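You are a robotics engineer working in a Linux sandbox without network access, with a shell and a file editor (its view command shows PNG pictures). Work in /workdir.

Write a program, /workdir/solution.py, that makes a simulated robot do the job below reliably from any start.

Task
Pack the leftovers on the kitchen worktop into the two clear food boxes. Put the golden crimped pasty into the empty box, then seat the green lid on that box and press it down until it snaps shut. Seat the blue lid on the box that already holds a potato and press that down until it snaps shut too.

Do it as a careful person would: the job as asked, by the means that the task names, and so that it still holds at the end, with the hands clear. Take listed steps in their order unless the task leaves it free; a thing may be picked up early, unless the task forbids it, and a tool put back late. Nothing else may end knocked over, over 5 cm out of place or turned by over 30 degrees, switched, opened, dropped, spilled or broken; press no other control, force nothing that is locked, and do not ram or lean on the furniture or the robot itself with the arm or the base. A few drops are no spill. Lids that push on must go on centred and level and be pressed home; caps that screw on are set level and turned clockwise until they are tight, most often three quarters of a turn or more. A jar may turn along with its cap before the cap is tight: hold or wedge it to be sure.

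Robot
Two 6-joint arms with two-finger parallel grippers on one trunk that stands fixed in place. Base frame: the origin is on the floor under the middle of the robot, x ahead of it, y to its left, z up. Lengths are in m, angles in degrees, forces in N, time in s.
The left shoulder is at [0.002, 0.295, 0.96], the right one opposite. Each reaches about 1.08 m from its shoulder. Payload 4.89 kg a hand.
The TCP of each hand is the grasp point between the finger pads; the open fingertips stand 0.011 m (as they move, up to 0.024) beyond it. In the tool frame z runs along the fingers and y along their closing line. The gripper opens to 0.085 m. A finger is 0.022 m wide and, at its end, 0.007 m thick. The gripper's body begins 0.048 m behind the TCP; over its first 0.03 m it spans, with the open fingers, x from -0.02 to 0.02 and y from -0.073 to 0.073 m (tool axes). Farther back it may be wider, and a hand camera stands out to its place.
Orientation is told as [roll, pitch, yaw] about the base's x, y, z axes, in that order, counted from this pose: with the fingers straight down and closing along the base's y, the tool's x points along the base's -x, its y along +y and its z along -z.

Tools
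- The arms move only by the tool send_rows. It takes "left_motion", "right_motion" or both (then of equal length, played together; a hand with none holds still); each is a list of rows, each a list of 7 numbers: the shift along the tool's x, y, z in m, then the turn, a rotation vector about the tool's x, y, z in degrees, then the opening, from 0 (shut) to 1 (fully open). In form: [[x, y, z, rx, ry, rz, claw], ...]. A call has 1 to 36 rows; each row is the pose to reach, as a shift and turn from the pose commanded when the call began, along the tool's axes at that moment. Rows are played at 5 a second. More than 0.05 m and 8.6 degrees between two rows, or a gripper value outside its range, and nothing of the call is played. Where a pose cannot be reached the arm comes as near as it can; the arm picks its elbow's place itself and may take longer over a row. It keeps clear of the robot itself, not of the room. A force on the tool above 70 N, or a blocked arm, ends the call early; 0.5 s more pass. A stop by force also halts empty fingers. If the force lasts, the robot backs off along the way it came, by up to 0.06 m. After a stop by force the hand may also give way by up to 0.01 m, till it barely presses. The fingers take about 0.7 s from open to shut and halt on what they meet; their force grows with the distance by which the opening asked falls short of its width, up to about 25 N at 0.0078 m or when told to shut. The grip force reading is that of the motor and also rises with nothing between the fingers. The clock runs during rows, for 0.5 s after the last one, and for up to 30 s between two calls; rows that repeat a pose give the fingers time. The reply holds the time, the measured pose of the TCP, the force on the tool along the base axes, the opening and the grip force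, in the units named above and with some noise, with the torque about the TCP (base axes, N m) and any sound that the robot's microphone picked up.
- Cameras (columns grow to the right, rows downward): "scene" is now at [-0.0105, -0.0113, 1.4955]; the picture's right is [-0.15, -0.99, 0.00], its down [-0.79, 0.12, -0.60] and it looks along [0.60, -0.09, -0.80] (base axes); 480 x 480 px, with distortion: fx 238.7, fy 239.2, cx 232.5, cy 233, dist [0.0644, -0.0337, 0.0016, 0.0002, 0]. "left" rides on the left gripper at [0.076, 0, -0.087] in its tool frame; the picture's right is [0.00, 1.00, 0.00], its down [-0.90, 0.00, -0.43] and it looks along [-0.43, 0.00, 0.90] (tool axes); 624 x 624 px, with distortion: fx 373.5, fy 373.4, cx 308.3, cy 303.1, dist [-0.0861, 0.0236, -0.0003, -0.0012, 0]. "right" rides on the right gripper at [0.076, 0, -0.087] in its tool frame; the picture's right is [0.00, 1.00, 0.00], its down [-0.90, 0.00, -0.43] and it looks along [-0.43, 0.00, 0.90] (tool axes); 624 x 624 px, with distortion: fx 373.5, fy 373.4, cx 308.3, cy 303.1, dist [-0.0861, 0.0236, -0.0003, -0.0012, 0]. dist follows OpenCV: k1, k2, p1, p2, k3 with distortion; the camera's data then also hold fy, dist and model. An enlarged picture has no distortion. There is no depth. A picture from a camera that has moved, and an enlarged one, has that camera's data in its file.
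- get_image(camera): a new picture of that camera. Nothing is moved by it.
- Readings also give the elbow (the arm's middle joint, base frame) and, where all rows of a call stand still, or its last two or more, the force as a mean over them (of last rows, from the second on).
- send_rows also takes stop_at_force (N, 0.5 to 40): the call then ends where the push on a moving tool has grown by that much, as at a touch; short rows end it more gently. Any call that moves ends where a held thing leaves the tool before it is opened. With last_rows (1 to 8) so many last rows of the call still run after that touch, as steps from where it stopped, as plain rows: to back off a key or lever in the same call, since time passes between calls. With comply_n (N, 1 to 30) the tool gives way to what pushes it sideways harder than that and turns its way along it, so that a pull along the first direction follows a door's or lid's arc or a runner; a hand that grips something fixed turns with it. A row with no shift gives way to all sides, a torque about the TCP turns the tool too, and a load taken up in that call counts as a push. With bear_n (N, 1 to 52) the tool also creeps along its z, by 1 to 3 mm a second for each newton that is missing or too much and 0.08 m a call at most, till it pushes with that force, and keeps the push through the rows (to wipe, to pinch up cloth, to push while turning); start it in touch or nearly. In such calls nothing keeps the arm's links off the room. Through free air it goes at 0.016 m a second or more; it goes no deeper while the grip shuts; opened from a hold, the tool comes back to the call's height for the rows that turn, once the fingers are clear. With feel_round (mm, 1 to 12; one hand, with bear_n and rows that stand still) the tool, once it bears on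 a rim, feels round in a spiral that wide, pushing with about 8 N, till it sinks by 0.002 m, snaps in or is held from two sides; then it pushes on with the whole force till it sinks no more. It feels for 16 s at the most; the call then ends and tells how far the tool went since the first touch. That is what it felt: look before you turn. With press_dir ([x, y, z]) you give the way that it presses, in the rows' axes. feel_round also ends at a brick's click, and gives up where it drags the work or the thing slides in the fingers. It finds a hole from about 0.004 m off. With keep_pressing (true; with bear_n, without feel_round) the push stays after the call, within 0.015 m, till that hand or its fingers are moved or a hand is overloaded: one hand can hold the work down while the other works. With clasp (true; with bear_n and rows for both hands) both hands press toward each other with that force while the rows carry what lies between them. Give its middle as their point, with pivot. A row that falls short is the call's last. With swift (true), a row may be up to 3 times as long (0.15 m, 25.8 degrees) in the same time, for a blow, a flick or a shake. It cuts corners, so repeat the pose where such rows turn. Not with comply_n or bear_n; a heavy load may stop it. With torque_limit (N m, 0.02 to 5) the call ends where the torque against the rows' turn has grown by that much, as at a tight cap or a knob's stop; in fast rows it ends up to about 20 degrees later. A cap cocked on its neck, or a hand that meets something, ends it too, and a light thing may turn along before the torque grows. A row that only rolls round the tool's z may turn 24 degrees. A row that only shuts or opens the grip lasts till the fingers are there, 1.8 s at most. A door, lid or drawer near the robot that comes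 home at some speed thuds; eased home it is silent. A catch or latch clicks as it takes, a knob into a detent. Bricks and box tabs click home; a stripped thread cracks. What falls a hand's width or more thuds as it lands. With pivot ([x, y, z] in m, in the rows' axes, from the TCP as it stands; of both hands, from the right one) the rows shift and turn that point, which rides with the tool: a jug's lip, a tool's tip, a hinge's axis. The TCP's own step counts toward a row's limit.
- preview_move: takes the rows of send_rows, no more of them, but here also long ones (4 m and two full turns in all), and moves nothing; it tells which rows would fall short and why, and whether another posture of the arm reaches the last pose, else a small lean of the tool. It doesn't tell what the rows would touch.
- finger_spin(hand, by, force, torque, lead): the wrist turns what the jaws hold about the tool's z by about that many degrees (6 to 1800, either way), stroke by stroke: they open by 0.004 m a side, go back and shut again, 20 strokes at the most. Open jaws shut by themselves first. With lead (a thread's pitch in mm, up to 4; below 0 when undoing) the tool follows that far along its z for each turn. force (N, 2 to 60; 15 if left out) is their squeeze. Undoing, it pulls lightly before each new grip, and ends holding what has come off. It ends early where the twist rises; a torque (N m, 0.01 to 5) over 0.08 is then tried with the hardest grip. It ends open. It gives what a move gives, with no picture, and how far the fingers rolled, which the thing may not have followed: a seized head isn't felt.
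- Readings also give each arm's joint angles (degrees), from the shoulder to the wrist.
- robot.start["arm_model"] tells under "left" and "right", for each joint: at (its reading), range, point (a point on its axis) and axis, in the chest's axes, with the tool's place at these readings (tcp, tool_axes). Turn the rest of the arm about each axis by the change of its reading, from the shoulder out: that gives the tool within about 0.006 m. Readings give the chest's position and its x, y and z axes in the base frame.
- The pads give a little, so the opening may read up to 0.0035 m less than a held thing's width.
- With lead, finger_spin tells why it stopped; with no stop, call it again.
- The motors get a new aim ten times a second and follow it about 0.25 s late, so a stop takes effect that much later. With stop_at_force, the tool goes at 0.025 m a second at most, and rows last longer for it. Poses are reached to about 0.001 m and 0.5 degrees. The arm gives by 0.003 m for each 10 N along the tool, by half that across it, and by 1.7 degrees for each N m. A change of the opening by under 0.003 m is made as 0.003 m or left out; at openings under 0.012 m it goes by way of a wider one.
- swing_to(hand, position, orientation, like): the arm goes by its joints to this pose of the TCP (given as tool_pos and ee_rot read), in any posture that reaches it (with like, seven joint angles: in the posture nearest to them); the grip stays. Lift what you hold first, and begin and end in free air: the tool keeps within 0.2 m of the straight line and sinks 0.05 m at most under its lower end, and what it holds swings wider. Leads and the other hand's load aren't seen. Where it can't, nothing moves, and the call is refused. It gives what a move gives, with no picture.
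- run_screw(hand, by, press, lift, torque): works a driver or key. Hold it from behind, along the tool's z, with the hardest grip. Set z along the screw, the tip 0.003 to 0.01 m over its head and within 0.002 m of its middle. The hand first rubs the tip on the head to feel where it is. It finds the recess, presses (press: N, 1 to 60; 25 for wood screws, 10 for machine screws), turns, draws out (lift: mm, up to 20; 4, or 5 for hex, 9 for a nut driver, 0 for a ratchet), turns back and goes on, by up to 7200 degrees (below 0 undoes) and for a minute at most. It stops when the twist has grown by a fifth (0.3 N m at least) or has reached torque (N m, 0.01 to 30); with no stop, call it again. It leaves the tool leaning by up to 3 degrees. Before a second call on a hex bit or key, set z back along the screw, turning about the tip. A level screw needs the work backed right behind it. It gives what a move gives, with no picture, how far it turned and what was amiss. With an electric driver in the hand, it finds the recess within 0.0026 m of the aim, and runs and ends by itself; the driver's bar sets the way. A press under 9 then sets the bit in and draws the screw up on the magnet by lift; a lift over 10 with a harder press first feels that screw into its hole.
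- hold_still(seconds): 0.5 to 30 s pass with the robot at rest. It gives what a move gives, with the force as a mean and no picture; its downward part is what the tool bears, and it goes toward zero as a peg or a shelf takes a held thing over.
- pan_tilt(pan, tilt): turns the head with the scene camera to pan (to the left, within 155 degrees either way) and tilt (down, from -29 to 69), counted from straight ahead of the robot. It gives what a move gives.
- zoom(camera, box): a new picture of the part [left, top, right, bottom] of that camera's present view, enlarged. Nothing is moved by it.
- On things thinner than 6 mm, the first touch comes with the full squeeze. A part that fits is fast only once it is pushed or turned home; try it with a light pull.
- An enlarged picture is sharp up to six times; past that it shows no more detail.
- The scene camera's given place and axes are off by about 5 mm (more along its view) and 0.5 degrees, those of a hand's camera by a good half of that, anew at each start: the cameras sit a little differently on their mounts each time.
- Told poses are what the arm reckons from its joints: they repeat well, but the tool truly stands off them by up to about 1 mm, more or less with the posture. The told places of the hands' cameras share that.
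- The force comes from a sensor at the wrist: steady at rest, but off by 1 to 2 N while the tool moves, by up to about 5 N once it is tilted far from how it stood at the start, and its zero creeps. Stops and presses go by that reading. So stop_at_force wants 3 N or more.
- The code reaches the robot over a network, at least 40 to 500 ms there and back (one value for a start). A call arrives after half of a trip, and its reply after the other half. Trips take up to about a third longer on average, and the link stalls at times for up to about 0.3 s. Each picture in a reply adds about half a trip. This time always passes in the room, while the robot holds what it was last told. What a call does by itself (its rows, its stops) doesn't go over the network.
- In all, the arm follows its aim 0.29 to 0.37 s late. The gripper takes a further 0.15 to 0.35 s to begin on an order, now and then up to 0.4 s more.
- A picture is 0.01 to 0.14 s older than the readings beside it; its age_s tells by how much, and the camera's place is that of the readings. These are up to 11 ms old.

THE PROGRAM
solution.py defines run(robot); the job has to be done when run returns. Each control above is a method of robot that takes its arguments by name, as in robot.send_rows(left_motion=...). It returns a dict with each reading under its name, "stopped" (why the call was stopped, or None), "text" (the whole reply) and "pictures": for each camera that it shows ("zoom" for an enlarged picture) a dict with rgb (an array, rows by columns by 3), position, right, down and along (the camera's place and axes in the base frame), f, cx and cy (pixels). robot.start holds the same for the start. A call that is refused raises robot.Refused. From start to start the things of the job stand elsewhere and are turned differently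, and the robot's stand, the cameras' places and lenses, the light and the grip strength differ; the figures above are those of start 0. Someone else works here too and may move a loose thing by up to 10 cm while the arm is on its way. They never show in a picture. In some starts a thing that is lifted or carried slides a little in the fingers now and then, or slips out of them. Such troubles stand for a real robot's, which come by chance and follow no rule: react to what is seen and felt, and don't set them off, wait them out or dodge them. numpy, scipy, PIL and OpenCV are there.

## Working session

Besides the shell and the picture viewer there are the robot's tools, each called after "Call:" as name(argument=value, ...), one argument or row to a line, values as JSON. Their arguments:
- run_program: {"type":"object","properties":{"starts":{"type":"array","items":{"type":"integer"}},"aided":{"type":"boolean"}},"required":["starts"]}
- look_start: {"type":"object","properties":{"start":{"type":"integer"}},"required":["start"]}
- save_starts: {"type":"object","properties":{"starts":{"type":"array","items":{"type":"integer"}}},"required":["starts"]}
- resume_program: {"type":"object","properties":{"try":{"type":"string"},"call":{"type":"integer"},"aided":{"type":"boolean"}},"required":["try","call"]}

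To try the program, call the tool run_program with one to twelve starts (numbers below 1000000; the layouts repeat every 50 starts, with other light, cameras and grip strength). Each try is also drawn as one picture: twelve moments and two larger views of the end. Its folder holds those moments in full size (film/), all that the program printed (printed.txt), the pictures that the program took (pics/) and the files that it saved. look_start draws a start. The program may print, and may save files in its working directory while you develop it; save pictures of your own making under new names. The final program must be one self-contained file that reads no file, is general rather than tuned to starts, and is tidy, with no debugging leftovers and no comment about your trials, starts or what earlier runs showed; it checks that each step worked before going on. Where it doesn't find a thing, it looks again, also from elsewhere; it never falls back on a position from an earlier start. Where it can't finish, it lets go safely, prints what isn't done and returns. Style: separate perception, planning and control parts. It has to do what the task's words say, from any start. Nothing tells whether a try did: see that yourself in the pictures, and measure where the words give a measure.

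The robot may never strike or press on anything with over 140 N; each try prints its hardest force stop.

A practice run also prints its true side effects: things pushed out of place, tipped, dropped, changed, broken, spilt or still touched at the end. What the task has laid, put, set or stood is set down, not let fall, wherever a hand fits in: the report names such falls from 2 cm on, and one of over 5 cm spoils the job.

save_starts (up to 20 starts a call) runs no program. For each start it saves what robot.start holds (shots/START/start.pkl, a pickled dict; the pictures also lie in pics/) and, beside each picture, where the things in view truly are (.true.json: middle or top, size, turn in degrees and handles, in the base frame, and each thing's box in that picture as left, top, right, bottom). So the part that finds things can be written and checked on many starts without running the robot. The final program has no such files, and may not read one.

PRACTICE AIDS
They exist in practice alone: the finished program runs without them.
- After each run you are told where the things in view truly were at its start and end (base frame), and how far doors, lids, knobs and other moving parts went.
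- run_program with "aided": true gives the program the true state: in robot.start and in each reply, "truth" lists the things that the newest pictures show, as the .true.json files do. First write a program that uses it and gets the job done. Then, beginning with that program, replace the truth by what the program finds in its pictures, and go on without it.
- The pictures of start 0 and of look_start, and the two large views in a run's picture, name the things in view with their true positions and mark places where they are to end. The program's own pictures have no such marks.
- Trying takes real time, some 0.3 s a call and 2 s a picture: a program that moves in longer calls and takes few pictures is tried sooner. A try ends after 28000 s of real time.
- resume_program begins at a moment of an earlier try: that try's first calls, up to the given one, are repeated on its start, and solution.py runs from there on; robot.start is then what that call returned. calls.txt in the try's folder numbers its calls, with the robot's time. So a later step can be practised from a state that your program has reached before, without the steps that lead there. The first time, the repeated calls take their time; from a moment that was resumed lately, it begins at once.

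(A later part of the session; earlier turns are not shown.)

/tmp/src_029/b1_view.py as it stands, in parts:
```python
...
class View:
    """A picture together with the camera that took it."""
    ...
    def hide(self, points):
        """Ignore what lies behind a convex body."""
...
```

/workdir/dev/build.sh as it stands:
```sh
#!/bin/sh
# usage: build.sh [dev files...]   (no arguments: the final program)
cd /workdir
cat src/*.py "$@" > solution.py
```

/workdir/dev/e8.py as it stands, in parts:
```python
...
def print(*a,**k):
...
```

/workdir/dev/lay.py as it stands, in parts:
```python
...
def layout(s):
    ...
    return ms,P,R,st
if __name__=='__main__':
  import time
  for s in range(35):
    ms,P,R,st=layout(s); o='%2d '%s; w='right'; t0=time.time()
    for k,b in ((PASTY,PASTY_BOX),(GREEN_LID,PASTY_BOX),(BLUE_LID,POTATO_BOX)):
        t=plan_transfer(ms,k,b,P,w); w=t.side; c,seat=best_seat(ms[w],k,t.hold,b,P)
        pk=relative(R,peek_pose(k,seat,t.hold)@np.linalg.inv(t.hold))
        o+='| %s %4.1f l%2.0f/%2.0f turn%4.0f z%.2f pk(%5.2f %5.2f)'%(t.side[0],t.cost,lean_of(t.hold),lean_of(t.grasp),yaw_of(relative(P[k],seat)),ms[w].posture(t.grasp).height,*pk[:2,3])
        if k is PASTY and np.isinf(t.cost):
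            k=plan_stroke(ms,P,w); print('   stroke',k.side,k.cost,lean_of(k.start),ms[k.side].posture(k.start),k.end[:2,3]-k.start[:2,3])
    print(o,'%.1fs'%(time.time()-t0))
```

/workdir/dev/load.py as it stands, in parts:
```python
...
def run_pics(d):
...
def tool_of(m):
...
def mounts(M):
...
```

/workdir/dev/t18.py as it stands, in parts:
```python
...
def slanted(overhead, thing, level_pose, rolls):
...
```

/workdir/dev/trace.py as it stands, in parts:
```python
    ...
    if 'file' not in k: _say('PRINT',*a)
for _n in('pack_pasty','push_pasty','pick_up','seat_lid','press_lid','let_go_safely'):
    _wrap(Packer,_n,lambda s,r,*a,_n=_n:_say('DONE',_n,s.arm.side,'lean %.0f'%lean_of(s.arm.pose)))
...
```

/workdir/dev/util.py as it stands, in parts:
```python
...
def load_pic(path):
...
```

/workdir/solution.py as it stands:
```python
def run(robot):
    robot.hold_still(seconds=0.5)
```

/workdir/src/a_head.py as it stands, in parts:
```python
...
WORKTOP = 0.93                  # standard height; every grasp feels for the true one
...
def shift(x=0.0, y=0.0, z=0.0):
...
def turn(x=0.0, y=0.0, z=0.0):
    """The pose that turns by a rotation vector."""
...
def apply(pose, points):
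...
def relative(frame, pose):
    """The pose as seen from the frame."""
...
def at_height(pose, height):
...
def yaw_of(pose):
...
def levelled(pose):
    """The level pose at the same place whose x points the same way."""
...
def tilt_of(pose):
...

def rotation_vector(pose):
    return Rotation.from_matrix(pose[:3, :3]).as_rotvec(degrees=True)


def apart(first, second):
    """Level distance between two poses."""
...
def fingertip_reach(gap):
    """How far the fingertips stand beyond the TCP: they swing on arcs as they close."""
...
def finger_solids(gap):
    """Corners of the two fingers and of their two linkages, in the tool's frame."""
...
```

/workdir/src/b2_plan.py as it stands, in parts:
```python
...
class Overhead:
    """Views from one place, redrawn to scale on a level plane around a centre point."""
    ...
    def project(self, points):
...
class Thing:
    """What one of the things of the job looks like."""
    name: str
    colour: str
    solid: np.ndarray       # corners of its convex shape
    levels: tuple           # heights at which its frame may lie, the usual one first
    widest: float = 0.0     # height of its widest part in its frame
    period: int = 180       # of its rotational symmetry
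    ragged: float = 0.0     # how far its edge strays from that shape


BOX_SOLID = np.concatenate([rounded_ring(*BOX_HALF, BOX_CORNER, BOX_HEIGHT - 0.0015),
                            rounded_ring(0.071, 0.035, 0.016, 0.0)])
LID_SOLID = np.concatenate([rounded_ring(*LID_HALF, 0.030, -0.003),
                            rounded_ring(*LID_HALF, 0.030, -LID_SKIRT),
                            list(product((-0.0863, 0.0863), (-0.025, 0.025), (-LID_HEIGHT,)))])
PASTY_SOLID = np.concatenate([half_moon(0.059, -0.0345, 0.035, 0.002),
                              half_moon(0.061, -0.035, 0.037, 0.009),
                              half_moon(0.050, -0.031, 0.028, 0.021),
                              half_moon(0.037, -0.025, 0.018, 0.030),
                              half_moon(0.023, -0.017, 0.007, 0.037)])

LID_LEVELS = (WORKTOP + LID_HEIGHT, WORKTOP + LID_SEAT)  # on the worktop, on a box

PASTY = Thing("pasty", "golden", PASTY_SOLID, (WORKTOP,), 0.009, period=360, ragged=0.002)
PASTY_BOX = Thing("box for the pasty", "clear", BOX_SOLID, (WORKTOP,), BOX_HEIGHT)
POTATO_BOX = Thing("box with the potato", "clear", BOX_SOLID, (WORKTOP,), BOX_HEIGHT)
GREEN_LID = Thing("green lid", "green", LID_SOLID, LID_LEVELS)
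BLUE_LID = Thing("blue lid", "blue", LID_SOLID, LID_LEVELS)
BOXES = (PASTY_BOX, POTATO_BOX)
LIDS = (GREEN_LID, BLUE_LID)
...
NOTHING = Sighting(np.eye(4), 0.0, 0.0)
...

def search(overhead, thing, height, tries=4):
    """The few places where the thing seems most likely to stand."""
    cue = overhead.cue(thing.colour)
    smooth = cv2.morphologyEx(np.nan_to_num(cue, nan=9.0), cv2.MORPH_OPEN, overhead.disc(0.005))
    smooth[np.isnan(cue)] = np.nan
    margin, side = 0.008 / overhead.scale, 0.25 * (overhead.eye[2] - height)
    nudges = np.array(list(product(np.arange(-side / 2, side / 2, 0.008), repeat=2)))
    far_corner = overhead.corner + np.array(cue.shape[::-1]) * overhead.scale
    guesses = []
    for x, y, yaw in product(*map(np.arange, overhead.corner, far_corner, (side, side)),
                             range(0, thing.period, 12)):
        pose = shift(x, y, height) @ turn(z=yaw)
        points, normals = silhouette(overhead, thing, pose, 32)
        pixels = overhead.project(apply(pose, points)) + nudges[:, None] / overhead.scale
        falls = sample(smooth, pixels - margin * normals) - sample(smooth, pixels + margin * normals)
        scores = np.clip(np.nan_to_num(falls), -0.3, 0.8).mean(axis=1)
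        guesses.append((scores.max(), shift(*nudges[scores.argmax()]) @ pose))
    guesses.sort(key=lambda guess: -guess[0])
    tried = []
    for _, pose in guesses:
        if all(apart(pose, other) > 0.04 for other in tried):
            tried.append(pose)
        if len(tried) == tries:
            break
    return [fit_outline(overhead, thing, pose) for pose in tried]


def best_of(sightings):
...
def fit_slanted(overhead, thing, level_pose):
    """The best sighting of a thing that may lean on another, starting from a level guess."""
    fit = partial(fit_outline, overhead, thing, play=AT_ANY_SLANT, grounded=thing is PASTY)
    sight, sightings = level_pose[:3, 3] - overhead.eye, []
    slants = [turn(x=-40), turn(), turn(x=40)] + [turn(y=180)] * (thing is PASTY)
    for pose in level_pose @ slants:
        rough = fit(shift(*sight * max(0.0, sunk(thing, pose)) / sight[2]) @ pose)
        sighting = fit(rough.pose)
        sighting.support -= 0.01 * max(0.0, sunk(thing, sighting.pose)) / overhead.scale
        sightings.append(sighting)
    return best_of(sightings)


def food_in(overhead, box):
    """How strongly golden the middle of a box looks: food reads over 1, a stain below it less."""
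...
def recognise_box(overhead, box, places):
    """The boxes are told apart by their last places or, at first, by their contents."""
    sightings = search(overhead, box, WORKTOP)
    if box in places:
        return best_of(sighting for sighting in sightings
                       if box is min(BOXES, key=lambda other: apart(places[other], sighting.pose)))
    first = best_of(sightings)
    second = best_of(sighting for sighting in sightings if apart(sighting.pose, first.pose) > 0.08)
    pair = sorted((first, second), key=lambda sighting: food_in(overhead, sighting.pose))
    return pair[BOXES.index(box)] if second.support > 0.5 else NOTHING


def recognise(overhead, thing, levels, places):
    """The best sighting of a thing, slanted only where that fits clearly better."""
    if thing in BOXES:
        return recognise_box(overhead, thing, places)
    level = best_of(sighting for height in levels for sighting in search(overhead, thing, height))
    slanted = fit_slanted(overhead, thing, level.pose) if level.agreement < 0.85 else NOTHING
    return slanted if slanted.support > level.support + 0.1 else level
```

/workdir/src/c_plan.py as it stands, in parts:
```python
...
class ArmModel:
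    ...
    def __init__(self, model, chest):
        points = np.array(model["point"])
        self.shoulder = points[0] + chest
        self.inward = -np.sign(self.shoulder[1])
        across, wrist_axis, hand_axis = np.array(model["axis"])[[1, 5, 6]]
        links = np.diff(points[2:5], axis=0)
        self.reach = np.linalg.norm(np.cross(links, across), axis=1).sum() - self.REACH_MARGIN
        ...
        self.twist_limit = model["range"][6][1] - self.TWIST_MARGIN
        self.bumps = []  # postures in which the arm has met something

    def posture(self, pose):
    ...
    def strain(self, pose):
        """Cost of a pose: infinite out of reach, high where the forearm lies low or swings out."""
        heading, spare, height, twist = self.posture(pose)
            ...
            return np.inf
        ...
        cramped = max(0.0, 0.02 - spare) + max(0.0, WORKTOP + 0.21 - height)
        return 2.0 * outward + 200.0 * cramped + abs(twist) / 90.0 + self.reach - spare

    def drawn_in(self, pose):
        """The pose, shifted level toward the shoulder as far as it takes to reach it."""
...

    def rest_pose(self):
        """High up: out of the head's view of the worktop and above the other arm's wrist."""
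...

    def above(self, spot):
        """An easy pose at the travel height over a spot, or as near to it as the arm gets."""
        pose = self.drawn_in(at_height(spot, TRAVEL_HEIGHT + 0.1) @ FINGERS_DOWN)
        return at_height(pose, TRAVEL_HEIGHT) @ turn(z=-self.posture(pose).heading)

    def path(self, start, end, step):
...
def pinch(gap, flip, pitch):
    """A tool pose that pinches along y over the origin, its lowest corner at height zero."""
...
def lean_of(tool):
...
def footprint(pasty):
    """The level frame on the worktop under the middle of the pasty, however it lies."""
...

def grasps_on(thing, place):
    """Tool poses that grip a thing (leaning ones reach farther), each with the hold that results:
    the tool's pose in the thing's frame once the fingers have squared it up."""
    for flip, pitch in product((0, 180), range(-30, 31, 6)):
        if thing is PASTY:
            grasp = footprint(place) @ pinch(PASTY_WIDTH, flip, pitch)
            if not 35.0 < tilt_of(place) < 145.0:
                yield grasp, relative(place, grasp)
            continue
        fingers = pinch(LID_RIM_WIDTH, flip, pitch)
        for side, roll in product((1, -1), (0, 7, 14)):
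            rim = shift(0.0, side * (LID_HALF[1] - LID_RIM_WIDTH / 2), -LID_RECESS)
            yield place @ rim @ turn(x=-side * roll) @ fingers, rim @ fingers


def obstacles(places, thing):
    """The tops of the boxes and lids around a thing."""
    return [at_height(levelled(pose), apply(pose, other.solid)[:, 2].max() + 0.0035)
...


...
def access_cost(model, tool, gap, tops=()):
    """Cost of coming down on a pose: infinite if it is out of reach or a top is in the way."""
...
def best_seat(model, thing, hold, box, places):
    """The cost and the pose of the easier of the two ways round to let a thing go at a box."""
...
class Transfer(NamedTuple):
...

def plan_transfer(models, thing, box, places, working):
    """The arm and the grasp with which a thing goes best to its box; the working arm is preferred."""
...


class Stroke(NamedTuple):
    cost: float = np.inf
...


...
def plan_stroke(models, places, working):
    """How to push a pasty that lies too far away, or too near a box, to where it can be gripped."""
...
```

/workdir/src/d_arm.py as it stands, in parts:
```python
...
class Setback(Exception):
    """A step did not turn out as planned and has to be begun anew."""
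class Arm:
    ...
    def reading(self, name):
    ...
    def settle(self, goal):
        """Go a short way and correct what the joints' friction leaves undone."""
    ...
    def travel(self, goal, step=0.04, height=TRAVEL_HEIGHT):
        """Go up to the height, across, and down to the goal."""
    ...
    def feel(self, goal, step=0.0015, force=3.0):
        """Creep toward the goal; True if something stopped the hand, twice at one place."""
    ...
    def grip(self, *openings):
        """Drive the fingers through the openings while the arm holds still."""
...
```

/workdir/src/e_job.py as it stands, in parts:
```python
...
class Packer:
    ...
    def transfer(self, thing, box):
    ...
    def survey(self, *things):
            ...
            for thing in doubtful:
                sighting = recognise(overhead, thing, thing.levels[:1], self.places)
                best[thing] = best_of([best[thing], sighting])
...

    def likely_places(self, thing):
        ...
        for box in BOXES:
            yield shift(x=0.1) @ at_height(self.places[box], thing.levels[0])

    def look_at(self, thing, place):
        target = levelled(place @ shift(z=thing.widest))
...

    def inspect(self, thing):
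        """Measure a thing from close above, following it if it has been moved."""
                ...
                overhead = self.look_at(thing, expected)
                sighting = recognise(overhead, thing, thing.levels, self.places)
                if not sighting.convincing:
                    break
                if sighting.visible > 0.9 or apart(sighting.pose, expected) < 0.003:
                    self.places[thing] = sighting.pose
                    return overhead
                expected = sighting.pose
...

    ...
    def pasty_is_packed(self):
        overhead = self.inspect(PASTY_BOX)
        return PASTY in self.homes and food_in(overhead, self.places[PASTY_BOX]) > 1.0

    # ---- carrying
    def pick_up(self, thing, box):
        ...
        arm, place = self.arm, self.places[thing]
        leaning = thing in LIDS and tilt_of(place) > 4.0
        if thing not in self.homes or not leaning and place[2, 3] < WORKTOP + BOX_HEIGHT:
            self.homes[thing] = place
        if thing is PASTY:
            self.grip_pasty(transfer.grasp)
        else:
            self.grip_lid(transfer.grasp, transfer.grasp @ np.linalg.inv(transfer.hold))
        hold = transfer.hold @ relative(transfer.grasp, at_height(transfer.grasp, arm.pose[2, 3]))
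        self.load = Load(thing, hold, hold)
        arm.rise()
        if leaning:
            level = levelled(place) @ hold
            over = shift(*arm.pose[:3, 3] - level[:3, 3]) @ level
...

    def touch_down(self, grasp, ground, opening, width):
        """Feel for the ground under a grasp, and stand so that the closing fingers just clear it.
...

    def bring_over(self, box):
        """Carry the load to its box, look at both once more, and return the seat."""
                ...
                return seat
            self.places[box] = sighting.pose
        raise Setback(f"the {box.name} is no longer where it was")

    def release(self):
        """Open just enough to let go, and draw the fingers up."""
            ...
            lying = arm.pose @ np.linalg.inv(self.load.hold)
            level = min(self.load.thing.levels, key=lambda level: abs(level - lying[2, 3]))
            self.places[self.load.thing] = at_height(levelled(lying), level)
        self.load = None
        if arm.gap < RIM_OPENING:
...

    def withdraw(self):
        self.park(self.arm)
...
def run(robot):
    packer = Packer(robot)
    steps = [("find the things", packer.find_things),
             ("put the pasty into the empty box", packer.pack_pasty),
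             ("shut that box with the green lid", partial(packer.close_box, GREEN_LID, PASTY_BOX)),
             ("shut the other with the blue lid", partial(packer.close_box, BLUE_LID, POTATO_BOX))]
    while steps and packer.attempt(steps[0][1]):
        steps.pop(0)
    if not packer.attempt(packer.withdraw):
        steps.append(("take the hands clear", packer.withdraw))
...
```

```bash
cd /workdir
python3 - <<'EOF'
def sub(path, old, new, n=1):
    s=open(path).read()
    assert s.count(old)==n, (path, old, s.count(old))
    open(path,'w').write(s.replace(old,new))
B='src/b2_plan.py'; C='src/c_plan.py'; E='src/e_job.py'
sub(B,'''    levels: tuple           # heights at which its frame may lie, the usual one first
''','''    rests: tuple            # poses in which it may lie over the origin, the usual one first
''')
sub(B,'''LID_LEVELS = (WORKTOP + LID_HEIGHT, WORKTOP + LID_SEAT)  # on the worktop, on a box

PASTY = Thing("pasty", "golden", PASTY_SOLID, (WORKTOP,), 0.009, period=360, ragged=0.002)
PASTY_BOX = Thing("box for the pasty", "clear", BOX_SOLID, (WORKTOP,), BOX_HEIGHT)
POTATO_BOX = Thing("box with the potato", "clear", BOX_SOLID, (WORKTOP,), BOX_HEIGHT)
GREEN_LID = Thing("green lid", "green", LID_SOLID, LID_LEVELS)
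BLUE_LID = Thing("blue lid", "blue", LID_SOLID, LID_LEVELS)
''','''ON_THE_WORKTOP = shift(z=WORKTOP)
ACROSS_A_BOX = shift(z=WORKTOP + BOX_HEIGHT + 0.0025)
PASTY_RESTS = (ON_THE_WORKTOP, shift(z=WORKTOP + 0.034) @ turn(x=174.0), ACROSS_A_BOX)
LID_RESTS = (shift(z=WORKTOP + LID_HEIGHT), shift(z=WORKTOP + LID_SEAT))

PASTY = Thing("pasty", "golden", PASTY_SOLID, PASTY_RESTS, 0.009, period=360, ragged=0.002)
PASTY_BOX = Thing("box for the pasty", "clear", BOX_SOLID, (ON_THE_WORKTOP,), BOX_HEIGHT)
POTATO_BOX = Thing("box with the potato", "clear", BOX_SOLID, (ON_THE_WORKTOP,), BOX_HEIGHT)
GREEN_LID = Thing("green lid", "green", LID_SOLID, LID_RESTS)
BLUE_LID = Thing("blue lid", "blue", LID_SOLID, LID_RESTS)
''')
sub(B,'''def search(overhead, thing, height, tries=4):
    """The few places where the thing seems most likely to stand."""''','''def search(overhead, thing, rest, tries=4):
    """The few places where the thing seems most likely to lie in this way."""''')
sub(B,'(overhead.eye[2] - height)','(overhead.eye[2] - rest[2, 3])')
sub(B,'pose = shift(x, y, height) @ turn(z=yaw)','pose = shift(x, y) @ turn(z=yaw) @ rest')
sub(B,'search(overhead, box, WORKTOP)','search(overhead, box, ON_THE_WORKTOP)')
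sub(B,'def recognise(overhead, thing, levels, places):','def recognise(overhead, thing, rests, places):')
sub(B,'sighting for height in levels for sighting in search(overhead, thing, height))','sighting for rest in rests for sighting in search(overhead, thing, rest))')
sub(B,'''    slants = [turn(x=-40), turn(), turn(x=40)] + [turn(y=180)] * (thing is PASTY)
    for pose in level_pose @ slants:
''','''    for pose in level_pose @ [turn(x=-40), turn(), turn(x=40)]:
''')
sub(E,'thing.levels[:1]','thing.rests[:1]'); sub(E,'thing, thing.levels, self','thing, thing.rests, self')
sub(E,'at_height(self.places[box], thing.levels[0])','at_height(self.places[box], 0.0) @ thing.rests[0]')
sub(E,'''            level = min(self.load.thing.levels, key=lambda level: abs(level - lying[2, 3]))
            self.places[self.load.thing] = at_height(levelled(lying), level)
''','''            rest = min(self.load.thing.rests, key=lambda rest: abs(rest[2, 3] - lying[2, 3]))
            self.places[self.load.thing] = at_height(levelled(lying), rest[2, 3])
''')
EOF
cat > dev/t21.py <<'EOF'
from load import *
import time
for r in sys.argv[1:]:
    M=run_pics('/workdir/runs/'+r); mt=mounts(M); seen=set()
    for m in M:
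        if m['kind'] not in mt: continue
        t=[t for t in m['truth'] if t['name']=='pasty']
        tool,gap=tool_of(m)
        if not t or gap<.08: continue
        t=t[0]; v=View.of(load_pic(m['file']),mt[m['kind']]); px=v.project(np.array(t['centre']))
        key=(tuple(np.round(t['centre'],2)),)
        if abs(px[0]-312)>130 or not 100<px[1]<260 or key in seen or abs(t['centre'][2]-.947)<.0005: continue
        seen.add(key)
        for b in apply(tool,finger_solids(gap)): v.hide(b)
        o=Overhead([v],(*t['centre'][:2],.95),.18,.0005); t0=time.time()
        rests=(ON_THE_WORKTOP,PASTY_RESTS[1],shift(z=WORKTOP+.034)@turn(x=-174),ACROSS_A_BOX)
        S=[best_of(search(o,PASTY,x)) for x in rests]; s=fit_slanted(o,PASTY,best_of(S).pose)
        print(r,m['call'],'z',t['centre'][2],'t',t['tilt'],' '.join('%.2f'%x.agreement for x in S),'slant %.2f t%.0f'%(s.agreement,tilt_of(s.pose)),((apply(s.pose,(0,0,.0175))-t['centre'])*1e3).round(),'lvl',((apply(best_of(S).pose,(0,0,.0175))-t['centre'])*1e3).round())
EOF
cd dev; (python3 t21.py 038_start6 038_start8 038_start9 038_start11 035_start7 034_start1 034_start2 > /tmp/a & python3 t21.py 038_start10 038_start12 035_start8 035_start9 034_start3 034_start4 > /tmp/b; wait); cat /tmp/a /tmp/b
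```

```text
038_start6 72 z 0.974 t 64 0.28 0.38 0.35 0.37 slant 0.56 t136 [11. -2. -5.] lvl [ 20. -20. -27.]
038_start6 126 z 0.967 t 57 0.58 0.55 0.56 0.30 slant 0.95 t65 [ 0. -1.  4.] lvl [ 23.  -4. -19.]
038_start6 171 z 0.963 t 24 0.70 0.64 0.76 0.38 slant 0.97 t156 [  9.   2. -11.] lvl [  5.   4. -17.]
038_start8 125 z 0.946 t 174 0.56 1.00 0.92 0.36 slant 0.96 t150 [2. 2. 7.] lvl [-0.  2.  1.]
038_start8 133 z 0.946 t 174 0.60 0.98 0.93 0.27 slant 0.97 t156 [1. 2. 6.] lvl [-0.  3.  1.]
038_start8 157 z 0.951 t 158 0.76 0.64 0.82 0.29 slant 0.95 t154 [-2.  2.  2.] lvl [ 0. -0. -4.]
038_start9 141 z 0.946 t 174 0.62 0.98 0.92 0.36 slant 0.95 t150 [-1.  2.  7.] lvl [-0. -0.  0.]
038_start9 230 z 0.946 t 174 0.60 0.98 0.92 0.34 slant 0.95 t179 [ 1. -1.  4.] lvl [ 0. -1.  0.]
038_start11 57 z 0.955 t 167 0.57 0.83 0.88 0.25 slant 0.96 t163 [1. 0. 1.] lvl [ 2.  3. -9.]
035_start7 53 z 0.946 t 174 0.85 0.94 0.95 0.30 slant 0.90 t157 [1. 3. 7.] lvl [-1.  1.  1.]
035_start7 77 z 0.962 t 24 0.69 0.58 0.65 0.39 slant 0.98 t30 [-3. -1. -0.] lvl [  9.  -5. -14.]
034_start1 51 z 0.962 t 24 0.66 0.52 0.61 0.32 slant 0.97 t23 [ 0.  1. -4.] lvl [ -8.  -5. -14.]
034_start2 41 z 0.963 t 25 0.59 0.81 0.88 0.34 slant 0.87 t152 [  9.   1. -11.] lvl [  7.   0. -16.]
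038_start10 57 z 1.008 t 0 0.49 0.47 0.49 0.75 slant 0.51 t45 [ 13.  12. -42.] lvl [-1.  1.  3.]
038_start10 80 z 1.008 t 0 0.46 0.48 0.45 0.69 slant 0.56 t50 [ -3.  -1. -24.] lvl [-1. -2.  3.]
038_start10 187 z 1.008 t 0 0.39 0.46 0.29 0.71 slant 0.48 t68 [  0.  -9. -40.] lvl [-1. -2.  3.]
038_start12 102 z 0.946 t 174 0.68 0.65 0.65 0.38 slant 0.94 t13 [5. 8. 7.] lvl [1. 8. 2.]
038_start12 110 z 0.946 t 174 0.83 0.73 0.89 0.36 slant 0.90 t155 [ 0. -2.  6.] lvl [-2.  1.  1.]
038_start12 118 z 0.946 t 174 0.88 0.78 0.91 0.36 slant 0.86 t143 [ 1.  2. 11.] lvl [-0.  0.  1.]
038_start12 157 z 0.95 t 174 0.70 0.58 0.65 0.34 slant 0.95 t19 [2. 8. 6.] lvl [ 7.  2. -2.]
035_start8 46 z 0.966 t 51 0.47 0.47 0.50 0.35 slant 0.91 t122 [-8.  0.  2.] lvl [-10.  -8. -20.]
035_start9 40 z 0.967 t 60 0.48 0.40 0.43 0.53 slant 0.92 t71 [-5.  0.  4.] lvl [ -8.  18. -19.]
034_start3 43 z 0.961 t 22 0.69 0.57 0.59 0.30 slant 0.97 t22 [-1.  1. -4.] lvl [  6.  -7. -13.]
034_start3 98 z 0.961 t 22 0.64 0.55 0.61 0.36 slant 0.84 t23 [-2.  1. -3.] lvl [ -6.  -4. -13.]
034_start3 146 z 0.961 t 22 0.32 0.26 0.24 0.44 slant 0.44 t54 [114. -89.   7.] lvl [135. -81. -14.]
034_start4 60 z 0.963 t 24 0.62 0.94 0.94 0.38 slant 0.95 t155 [  5.  -8. -11.] lvl [  4.  -7. -17.]
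```

```bash
cd /workdir && cat > dev/ed.py <<'EOF'
A='/workdir/src/a_head.py'; V='/workdir/src/b1_view.py'; B='/workdir/src/b2_plan.py'; C='/workdir/src/c_plan.py'; D='/workdir/src/d_arm.py'; E='/workdir/src/e_job.py'
def sub(path, old, new, n=1):
    s=open(path).read()
    assert s.count(old)==n, (path, old, s.count(old))
    open(path,'w').write(s.replace(old,new))
def between(path, a, b, new):
    s=open(path).read(); i=s.index(a); j=s.index(b,i)
    open(path,'w').write(s[:i]+new+s[j:])
EOF
cd dev; python3 - <<'EOF'
from ed import *
sub(B,'BOX_HEIGHT + 0.0025)','BOX_HEIGHT)')
sub(B,'shift(z=WORKTOP + 0.034) @ turn(x=174.0)','shift(z=WORKTOP + 0.033) @ turn(x=180.0)')
sub(B,'''        if all(apart(pose, other) > 0.04 for other in tried):
''','''        if all(apart(pose, other) > 0.04 or abs(thing.turned(pose, other)) > 120 for other in tried):
''')
sub(B,'tries=4','tries=5')
sub(B,'''    ragged: float = 0.0     # how far its edge strays from that shape
''','''    ragged: float = 0.0     # how far its edge strays from that shape

    def turned(self, start, end):
        """The least turn about the upright that makes it look at the start as at the end."""
        yaw = yaw_of(relative(levelled(start), levelled(end)))
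        return (yaw + self.period / 2) % self.period - self.period / 2
''')
EOF
sed -i 's/ or abs(t\[.centre.\]\[2\]-.947)<.0005//; s/rests=(ON.*/rests=PASTY_RESTS/' t21.py
(python3 t21.py 038_start6 038_start8 038_start9 038_start11 035_start7 034_start1 034_start2 > /tmp/a & python3 t21.py 038_start10 038_start12 035_start8 035_start9 034_start3 034_start4 > /tmp/b; wait); cat /tmp/a /tmp/b | sort -k4,4 -k6,6 | sed 's/_start/_/; s/lvl.*//'
```

```text
035_7 53 z 0.946 t 174 0.85 0.95 0.36 slant 0.90 t157 [1. 3. 7.] 
038_12 102 z 0.946 t 174 0.68 0.68 0.23 slant 0.94 t13 [5. 8. 7.] 
038_12 110 z 0.946 t 174 0.83 0.98 0.31 slant 0.90 t155 [ 0. -2.  6.] 
038_12 118 z 0.946 t 174 0.88 0.95 0.35 slant 0.88 t151 [ 1. -3.  7.] 
038_8 125 z 0.946 t 174 0.56 0.97 0.40 slant 0.96 t150 [2. 2. 7.] 
038_8 133 z 0.946 t 174 0.60 1.00 0.29 slant 0.97 t156 [1. 2. 6.] 
038_9 141 z 0.946 t 174 0.62 0.98 0.36 slant 0.95 t150 [-1.  2.  7.] 
038_9 230 z 0.946 t 174 0.60 0.97 0.36 slant 0.95 t180 [ 1. -1.  4.] 
034_1 27 z 0.947 t 0 0.97 0.49 0.28 slant 0.97 t7 [-2. -2.  5.] 
034_2 19 z 0.947 t 0 0.98 0.50 0.36 slant 0.98 t2 [-0. -1. -0.] 
034_3 19 z 0.947 t 0 0.92 0.58 0.35 slant 0.96 t9 [1. 2. 7.] 
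034_4 19 z 0.947 t 0 0.95 0.54 0.43 slant 0.97 t2 [ 1. -0.  1.] 
034_4 38 z 0.947 t 0 0.97 0.48 0.36 slant 0.95 t7 [-0.  1.  3.] 
035_7 19 z 0.947 t 0 0.93 0.46 0.35 slant 0.97 t0 [-0. -1. -1.] 
035_8 27 z 0.947 t 0 0.95 0.50 0.36 slant 0.97 t0 [-1.  2. -1.] 
035_9 19 z 0.947 t 0 0.96 0.54 0.36 slant 0.96 t5 [-1. -2.  1.] 
038_10 103 z 0.947 t 0 0.96 0.47 0.43 slant 0.97 t6 [-3.  1.  3.] 
038_10 128 z 0.947 t 0 0.95 0.59 0.31 slant 0.97 t6 [-1. -2.  2.] 
038_10 150 z 0.947 t 0 0.81 0.46 0.25 slant 0.88 t12 [ 3. -0.  9.] 
038_10 161 z 0.947 t 0 0.95 0.58 0.34 slant 0.97 t8 [ 1. -2.  3.] 
038_10 19 z 0.947 t 0 0.95 0.50 0.33 slant 0.93 t9 [1. 2. 6.] 
038_11 19 z 0.947 t 0 0.95 0.53 0.34 slant 0.97 t6 [-2. -2.  2.] 
038_11 32 z 0.947 t 0 0.92 0.60 0.34 slant 0.97 t6 [-2. -1.  2.] 
038_12 21 z 0.947 t 0 0.97 0.50 0.34 slant 0.95 t6 [ 2. -1.  3.] 
038_12 42 z 0.947 t 0 0.77 0.35 0.33 slant 0.79 t0 [-0.  1. -1.] 
038_12 55 z 0.947 t 0 0.98 0.52 0.34 slant 0.98 t3 [-0.  1.  0.] 
038_6 103 z 0.947 t 0 0.96 0.49 0.35 slant 0.95 t2 [ 0.  0. -0.] 
038_6 135 z 0.947 t 0 0.91 0.50 0.23 slant 0.93 t8 [2. 2. 4.] 
038_6 143 z 0.947 t 0 0.94 0.52 0.33 slant 0.97 t1 [-0. -1. -1.] 
038_6 19 z 0.947 t 0 0.98 0.54 0.34 slant 0.98 t2 [-0.  1.  0.] 
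038_6 90 z 0.947 t 0 0.98 0.59 0.27 slant 0.98 t1 [ 0. -1. -1.] 
038_8 27 z 0.947 t 0 0.92 0.52 0.36 slant 0.98 t4 [-1.  2.  1.] 
038_8 47 z 0.947 t 0 0.92 0.50 0.25 slant 0.95 t7 [-0. -1.  5.] 
038_8 55 z 0.947 t 0 0.90 0.48 0.34 slant 0.96 t6 [-3.  2.  2.] 
038_8 76 z 0.947 t 0 0.95 0.51 0.30 slant 0.93 t7 [2. 2. 4.] 
038_8 84 z 0.947 t 0 0.85 0.51 0.33 slant 0.90 t8 [-3.  3.  3.] 
038_9 101 z 0.947 t 0 0.93 0.46 0.35 slant 0.93 t3 [-1. -0.  1.] 
038_9 19 z 0.947 t 0 0.97 0.54 0.37 slant 0.97 t6 [-2. -2.  2.] 
038_9 42 z 0.947 t 0 0.91 0.56 0.37 slant 0.95 t6 [-1.  2.  5.] 
038_9 57 z 0.947 t 0 0.92 0.59 0.37 slant 0.97 t6 [-2. -0.  2.] 
038_12 157 z 0.95 t 174 0.70 0.61 0.36 slant 0.95 t19 [2. 8. 6.] 
038_8 157 z 0.951 t 158 0.76 0.76 0.32 slant 0.96 t22 [-4. -7.  8.] 
038_11 57 z 0.955 t 167 0.57 0.88 0.36 slant 0.96 t163 [ 1. -0.  1.] 
034_3 146 z 0.961 t 22 0.36 0.34 0.39 slant 0.55 t49 [106. -57.  20.] 
034_3 43 z 0.961 t 22 0.69 0.59 0.37 slant 0.97 t22 [-1.  1. -4.] 
034_3 98 z 0.961 t 22 0.64 0.58 0.31 slant 0.84 t23 [-2.  1. -3.] 
034_1 51 z 0.962 t 24 0.66 0.59 0.38 slant 0.97 t23 [ 0.  1. -4.] 
035_7 77 z 0.962 t 24 0.69 0.61 0.22 slant 0.98 t30 [-3. -1. -0.] 
034_4 60 z 0.963 t 24 0.62 0.93 0.25 slant 0.95 t155 [  5.  -8. -11.] 
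038_6 171 z 0.963 t 24 0.70 0.66 0.39 slant 1.00 t22 [-1.  0. -5.] 
034_2 41 z 0.963 t 25 0.59 0.81 0.38 slant 0.89 t145 [  6.  -3. -10.] 
035_8 46 z 0.966 t 51 0.50 0.47 0.37 slant 0.96 t61 [-3.  3.  5.] 
038_6 126 z 0.967 t 57 0.58 0.56 0.34 slant 0.95 t65 [ 0. -1.  4.] 
035_9 40 z 0.967 t 60 0.48 0.44 0.58 slant 0.92 t71 [-5.  0.  4.] 
038_6 72 z 0.974 t 64 0.28 0.34 0.29 slant 0.55 t136 [12. -2. -5.] 
038_10 187 z 1.008 t 0 0.39 0.29 0.72 slant 0.46 t44 [ 34. -10. -22.] 
038_10 57 z 1.008 t 0 0.49 0.47 0.79 slant 0.50 t42 [ -2.   2. -23.] 
038_10 80 z 1.008 t 0 0.46 0.47 0.72 slant 0.56 t52 [ -3.  -1. -22.] 
```

```bash
cd /workdir/dev; python3 - <<'EOF'
from ed import *
between(C,'    def drawn_in(','    def rest_pose','''    def drawn_in(self, pose, spare=0.002):
        """The pose, shifted toward the shoulder and down as far as it takes to reach it with the
        wrist under the cupboards."""
        inward = self.shoulder[:2] - pose[:2, 3]
        step = shift(*(0.004 * inward / np.linalg.norm(inward)))
        for _ in range(150):
            if self.posture(pose).spare > spare:
                break
            pose = step @ pose
        return shift(z=min(0.0, self.ceiling - self.posture(pose).height)) @ pose

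''')
sub(C,'''        self.bumps = []''','''        self.ceiling = TRAVEL_HEIGHT + self.hand + 0.008
        self.bumps = []''')
sub(C,'''        pose = self.drawn_in(at_height(spot, TRAVEL_HEIGHT + 0.1) @ FINGERS_DOWN)
        return at_height(pose, TRAVEL_HEIGHT) @ turn(z=-self.posture(pose).heading)
''','''        pose = self.drawn_in(at_height(spot, TRAVEL_HEIGHT) @ FINGERS_DOWN, spare=0.05)
        return pose @ turn(z=-self.posture(pose).heading)
''')
sub(C,'''        return 2.0 * outward + 200.0 * cramped + abs(twist) / 90.0 + self.reach - spare
''','''        reared = max(0.0, height - pose[2, 3] + TRAVEL_HEIGHT - self.ceiling)
        return 2.0 * outward + 200.0 * (cramped + reared) + abs(twist) / 90.0 + self.reach - spare
''')
sub(C,'''        """Cost of a pose: infinite out of reach, high where the forearm lies low or swings out."""''',
'''        """Cost of a pose: infinite out of reach, high with the forearm low, high or swung out."""''')
between(C,'def grasps_on(','def obstacles','''def grasps_on(thing, place):
    """Tool poses that grip a thing (leaning ones reach farther), each with the hold that results:
    the tool's pose in the thing's frame once the fingers have squared it up."""
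    for flip, pitch in product((0, 180), range(-30, 31, 6)):
        if thing in LIDS:
            fingers = pinch(LID_RIM_WIDTH, flip, pitch)
            for side, roll in product((1, -1), (0, 7, 14)):
                rim = shift(0.0, side * (LID_HALF[1] - LID_RIM_WIDTH / 2), -LID_RECESS)
                yield place @ rim @ turn(x=-side * roll) @ fingers, rim @ fingers
        elif not slanted(place):
            base = apply(place, (0.0, 0.0, PASTY.widest))[2] - PASTY.widest
            tips = WORKTOP if base < WORKTOP + 0.005 else base + 0.0025
            grasp = at_height(footprint(place), tips) @ pinch(PASTY_WIDTH, flip, pitch)
            yield grasp, relative(place, grasp)


''')
sub(A,'''def rotation_vector(''','''def slanted(pose):
    return 4.0 < tilt_of(pose) < 176.0


def rotation_vector(''')
between(B,'    slanted = fit_slanted(','\n\n','''    aslant = fit_slanted(overhead, thing, level.pose) if level.agreement < 0.85 else NOTHING
    return aslant if aslant.support > level.support + 0.1 else level''')
between(C,'def plan_transfer(','class Stroke','''def plan_grasp(models, thing, places, working, later_cost):
    """The best arm and grasp for a thing and for what follows; the working arm is preferred."""
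    tops = obstacles(places, thing)
    gap = FULL_OPENING if thing is PASTY else RIM_OPENING
    options = [Transfer()]
    for (side, model), (grasp, hold) in product(models.items(), grasps_on(thing, places[thing])):
        cost = access_cost(model, grasp, gap, tops) + 1.5 * (side != working)
        if np.isfinite(cost):
            cost += later_cost(model, hold) + 2.0 * tilt_of(relative(places[thing] @ hold, grasp))
            options.append(Transfer(cost, side, grasp, hold))
    return min(options, key=lambda option: option.cost)


def plan_transfer(models, thing, box, places, working):
    """How a thing goes best to its box."""
    return plan_grasp(models, thing, places, working,
                      lambda model, hold: best_seat(model, thing, hold, box, places)[0])


def plan_slide(models, lid, way, places, working):
    """How a shut box is best drawn along a way by its lid."""
    return plan_grasp(models, lid, places, working,
                      lambda model, hold: access_cost(model, way @ places[lid] @ hold, RIM_OPENING))


''')
# job
sub(E,'''                if sighting.visible > 0.9 or apart(sighting.pose, expected) < 0.003:
                    self.places[thing] = sighting.pose
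''','''                if sighting.visible > 0.9 or apart(sighting.pose, expected) < 0.003:
                    self.note(thing, sighting.pose)
''')
sub(E,'''            self.places[box] = sighting.pose
        raise''','''            self.note(box, sighting.pose)
        raise''')
sub(E,'''    def look_at(self''','''    def note(self, thing, place):
        """A box that has gone farther than a shove sends it was put there, and belongs there."""
        if thing in BOXES and (thing not in self.homes or apart(place, self.places[thing]) > 0.042):
            self.homes[thing] = place
        self.places[thing] = place

    def look_at(self''')
sub(E,'''        return PASTY in self.homes and food_in(overhead, self.places[PASTY_BOX]) > 1.0
''','''        return (PASTY in self.homes and food_in(overhead, self.places[PASTY_BOX]) > 1.0
                and best_of(search(overhead, PASTY, ACROSS_A_BOX)).support < 0.6)
''')
sub(E,'''        leaning = thing in LIDS and tilt_of(place) > 4.0
        if thing not in self.homes or not leaning and place[2, 3] < WORKTOP + BOX_HEIGHT:
            self.homes[thing] = place
        if thing is PASTY:
            self.grip_pasty(transfer.grasp)
        else:
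            self.grip_lid(transfer.grasp, transfer.grasp @ np.linalg.inv(transfer.hold))
''','''        if thing not in self.homes or not slanted(place) and place[2, 3] < WORKTOP + 0.05:
            self.homes[thing] = place
        if thing is PASTY:
            self.grip_pasty(transfer)
        else:
            self.grip_lid(transfer)
''')
sub(E,'        if leaning:\n','        if slanted(place):\n')
between(E,'    def touch_down(','    def bring_over','''    def touch_down(self, transfer, opening, width, on_ground):
        """Come down on a grasp. Where there is firm ground under it, feel for that and stand so
        that the closing fingers just clear it."""
        arm, grasp = self.arm, transfer.grasp
        up = (grasp @ np.linalg.inv(transfer.hold))[:3, 2]
        up *= np.sign(up[2])
        contact = grasp @ shift(z=fingertip_reach(width) - fingertip_reach(opening))
        arm.opening = opening
        arm.travel(arm.model.drawn_in(shift(*(HOVER + 0.015) * up) @ contact))
        if not arm.feel(shift(*HOVER * up) @ contact):
            arm.feel(shift(*-0.008 * up) @ contact if on_ground else shift(*-0.001 * up) @ grasp)
        error = (arm.pose - (contact if on_ground else grasp))[:3, 3] @ up
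        if not -0.005 < error < 0.002:
            raise Setback("the fingers did not come down where they should")
        arm.settle(shift(*(error + 0.0005) * up) @ grasp)

    def grip_pasty(self, transfer):
        arm = self.arm
        on_its_foot = self.places[PASTY][2, 3] < WORKTOP + 0.005
        self.touch_down(transfer, FULL_OPENING, PASTY_WIDTH, on_its_foot)
        arm.grip(0.081, 0.0775, 0.074)
        for opening in PASTY_WIDTH - np.arange(0.001, 0.009, 0.001):
            arm.grip(opening + 0.004)  # the fingers make no step of less than 3 mm
            arm.grip(opening)
            if arm.reading("grasp_force") >= self.PASTY_GRIP:
                return
        raise Setback("the fingers missed the pasty")

    def grip_lid(self, transfer):
        lid = transfer.grasp @ np.linalg.inv(transfer.hold)
        self.touch_down(transfer, RIM_OPENING, LID_RIM_WIDTH, not slanted(lid))
        self.arm.grip(*np.linspace(RIM_OPENING, 0.0, 10)[1:])
        if abs(self.arm.gap - LID_RIM_WIDTH) > 0.002:
            raise Setback("the fingers missed the lid's rim")

''')
sub(E,'''    def withdraw(self):''','''    def put_back(self, lid, box):
        """Draw a shut box back by its lid's rim if the work has shoved it aside."""
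        for _ in range(4):
            self.note(box, at_height(self.places[lid], WORKTOP))
            place, home = self.places[box], self.homes[box]
            if apart(place, home) < 0.015 and abs(box.turned(place, home)) < 12.0:
                return
            self.inspect(lid)
            way = shift(*home[:3, 3]) @ turn(z=box.turned(place, home)) @ shift(*-place[:3, 3])
            slide = plan_slide(self.models, lid, way, self.places, self.arm.side)
            if np.isinf(slide.cost):
                break
            if slide.side == self.arm.side and apart(self.places[lid], place) < 0.003:
                self.grip_lid(slide)
                self.arm.feel(way @ self.arm.pose, step=0.003, force=6.0)
                self.release()
                self.inspect(lid)
            self.use(slide.side)
        raise Setback(f"the {box.name} is out of place")

    def withdraw(self):''')
between(E,'    steps = [(','    while steps','''    steps = [("find the things", packer.find_things),
             ("put the pasty into the empty box", packer.pack_pasty)]
    steps += [(f"shut the {box.name} with the {lid.name}", partial(packer.close_box, lid, box))
              for lid, box in zip(LIDS, BOXES)]
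    steps += [(f"leave the {box.name} in its place", partial(packer.put_back, lid, box))
              for lid, box in zip(LIDS, BOXES)]
''')
EOF
tail -12 ../src/b2_plan.py; python3 lay.py | awk '{print}' | cut -c1-200 | head -40
```

```text
    return pair[BOXES.index(box)] if second.support > 0.5 else NOTHING


def recognise(overhead, thing, rests, places):
    """The best sighting of a thing, slanted only where that fits clearly better."""
    if thing in BOXES:
        return recognise_box(overhead, thing, places)
    level = best_of(sighting for rest in rests for sighting in search(overhead, thing, rest))
    aslant = fit_slanted(overhead, thing, level.pose) if level.agreement < 0.85 else NOTHING
    return aslant if aslant.support > level.support + 0.1 else level


 0 | r  2.9 l 0/ 0 turn  66 z1.19 pk( 0.11 -0.18)| r 11.2 l 0/ 0 turn   0 z1.22 pk( 0.17 -0.18)| r  8.2 l 0/ 0 turn   0 z1.22 pk( 0.06  0.00) 0.3s
 1 | l 11.6 l 6/ 6 turn -18 z1.19 pk( 0.18 -0.19)| r 11.7 l 0/ 0 turn -24 z1.22 pk( 0.13 -0.16)| r  9.9 l 0/ 0 turn   0 z1.22 pk( 0.06  0.00) 0.3s
 2 | l  5.0 l 0/ 0 turn -16 z1.19 pk( 0.15 -0.09)| l  8.5 l 0/ 0 turn -26 z1.22 pk( 0.09 -0.06)| l  8.7 l 0/ 0 turn  -0 z1.22 pk( 0.07  0.00) 0.3s
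 3 | l 14.1 l12/12 turn -75 z1.18 pk( 0.16 -0.30)| l 14.6 l 6/ 6 turn  59 z1.21 pk( 0.19 -0.25)| l 13.3 l 6/ 6 turn   0 z1.22 pk( 0.06  0.00) 0.3s
 4 | r 13.3 l12/12 turn -35 z1.17 pk( 0.24 -0.08)| r 11.5 l 0/ 0 turn  75 z1.22 pk( 0.25 -0.01)| r 10.1 l 0/ 0 turn  -0 z1.22 pk( 0.06  0.00) 0.3s
 5 | l  7.2 l 0/ 0 turn  31 z1.19 pk( 0.17 -0.33)| r 15.0 l 0/ 0 turn  74 z1.22 pk( 0.18 -0.27)| r 10.9 l 0/ 0 turn   0 z1.22 pk( 0.07 -0.00) 0.3s
 6 | r  3.6 l 0/ 0 turn  29 z1.19 pk( 0.27 -0.21)| r 16.7 l 0/ 0 turn   6 z1.22 pk( 0.34 -0.20)| l 10.7 l 0/ 0 turn   0 z1.22 pk( 0.06  0.00) 0.3s
 7 | r  2.8 l 0/ 0 turn  40 z1.19 pk( 0.23 -0.18)| r 12.4 l 0/ 0 turn -84 z1.22 pk( 0.22 -0.11)| r  8.3 l 0/ 0 turn   0 z1.22 pk( 0.07  0.00) 0.4s
 8 | r  3.1 l 0/ 0 turn -73 z1.19 pk( 0.24 -0.23)| r 11.2 l 0/ 0 turn -91 z1.22 pk( 0.24 -0.16)| r 11.5 l 0/ 0 turn  -0 z1.22 pk( 0.06  0.00) 0.4s
 9 | r  3.8 l 0/ 0 turn -47 z1.19 pk( 0.07 -0.18)| r  9.6 l 0/ 0 turn   0 z1.22 pk( 0.13 -0.18)| r  9.6 l 0/ 0 turn   0 z1.22 pk( 0.06  0.00) 0.4s
10 | r  3.5 l 0/ 0 turn -90 z1.19 pk( 0.24 -0.27)| r 16.5 l 0/ 0 turn  21 z1.22 pk( 0.30 -0.25)| r  9.7 l 0/ 0 turn  -0 z1.22 pk( 0.06  0.00) 0.4s
11 | r  3.3 l 0/ 0 turn  59 z1.19 pk( 0.22 -0.28)| r 13.9 l 0/ 0 turn -93 z1.22 pk( 0.22 -0.21)| r  9.8 l 0/ 0 turn  -0 z1.22 pk( 0.07 -0.00) 0.4s
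12 | r  3.4 l 0/ 0 turn -37 z1.19 pk( 0.23 -0.29)| r 15.4 l 0/ 0 turn  62 z1.22 pk( 0.26 -0.24)| r  9.8 l 0/ 0 turn  -0 z1.22 pk( 0.06  0.00) 0.3sTraceback (most recent call last):
  File "/workdir/dev/lay.py", line 21, in <module>
    t=plan_transfer(ms,k,b,P,w); w=t.side; c,seat=best_seat(ms[w],k,t.hold,b,P)
                                                            ~~^^^
KeyError: ''
```

```bash
cd /workdir/dev; python3 - <<'EOF'
from ed import *
sub(E,'shift(*-0.001 * up) @ grasp)','shift(*-0.0005 * up) @ grasp)')
s=open('lay.py').read(); s=s[:s.index("if __name__")]+'''if __name__=='__main__':
  for s in range(35):
    ms,P,R,st=layout(s); o='%2d '%s; w='right'
    for k,b in ((PASTY,PASTY_BOX),(GREEN_LID,PASTY_BOX),(BLUE_LID,POTATO_BOX)):
        t=plan_transfer(ms,k,b,P,w)
        if np.isinf(t.cost):
            k=plan_stroke(ms,P,w); o+='| STROKE %s %.0f o%.2f l%.0f %s'%(k.side,k.cost,k.opening,lean_of(k.start),k.end[:2,3]-k.start[:2,3]); continue
        w=t.side; c,seat=best_seat(ms[w],k,t.hold,b,P)
        o+='| %s %2.0f l%2.0f/%2.0f'%(t.side[0],t.cost,lean_of(t.hold),lean_of(t.grasp))
    if o.count('l 0/ 0')<3: print(o)
'''
open('lay.py','w').write(s)
EOF
python3 lay.py
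```

```text
 1 | l 12 l 6/ 6| r 12 l 0/ 0| r 10 l 0/ 0
 3 | l 14 l12/12| l 15 l 6/ 6| l 13 l 6/ 6
 4 | r 13 l12/12| r 12 l 0/ 0| r 10 l 0/ 0
13 | STROKE right 38 o0.04 l40 [-0.1  -0.03]| r 11 l 6/ 6| l 59 l30/33
15 | r 18 l18/18| r 15 l 0/ 0| r 10 l 0/ 0
19 | STROKE left 6 o0.04 l0 [-0.02  0.07]| r 10 l 0/ 0| r  9 l 0/ 0
21 | l 14 l12/12| l  9 l 0/ 0| l 10 l 0/ 0
27 | l  5 l 0/ 0| r 14 l 0/ 0| r 15 l 6/ 6
30 | STROKE left 18 o0.04 l30 [-0.06  0.08]| r 13 l 0/ 0| r 13 l 6/ 6
```

```bash
cd /workdir; sed -i "s/'press_lid','let_go_safely')/'press_lid','let_go_safely','put_back')/" dev/trace.py; dev/build.sh dev/rec.py dev/trace.py; python3 -c "import solution"
```

```text
(no output)
```

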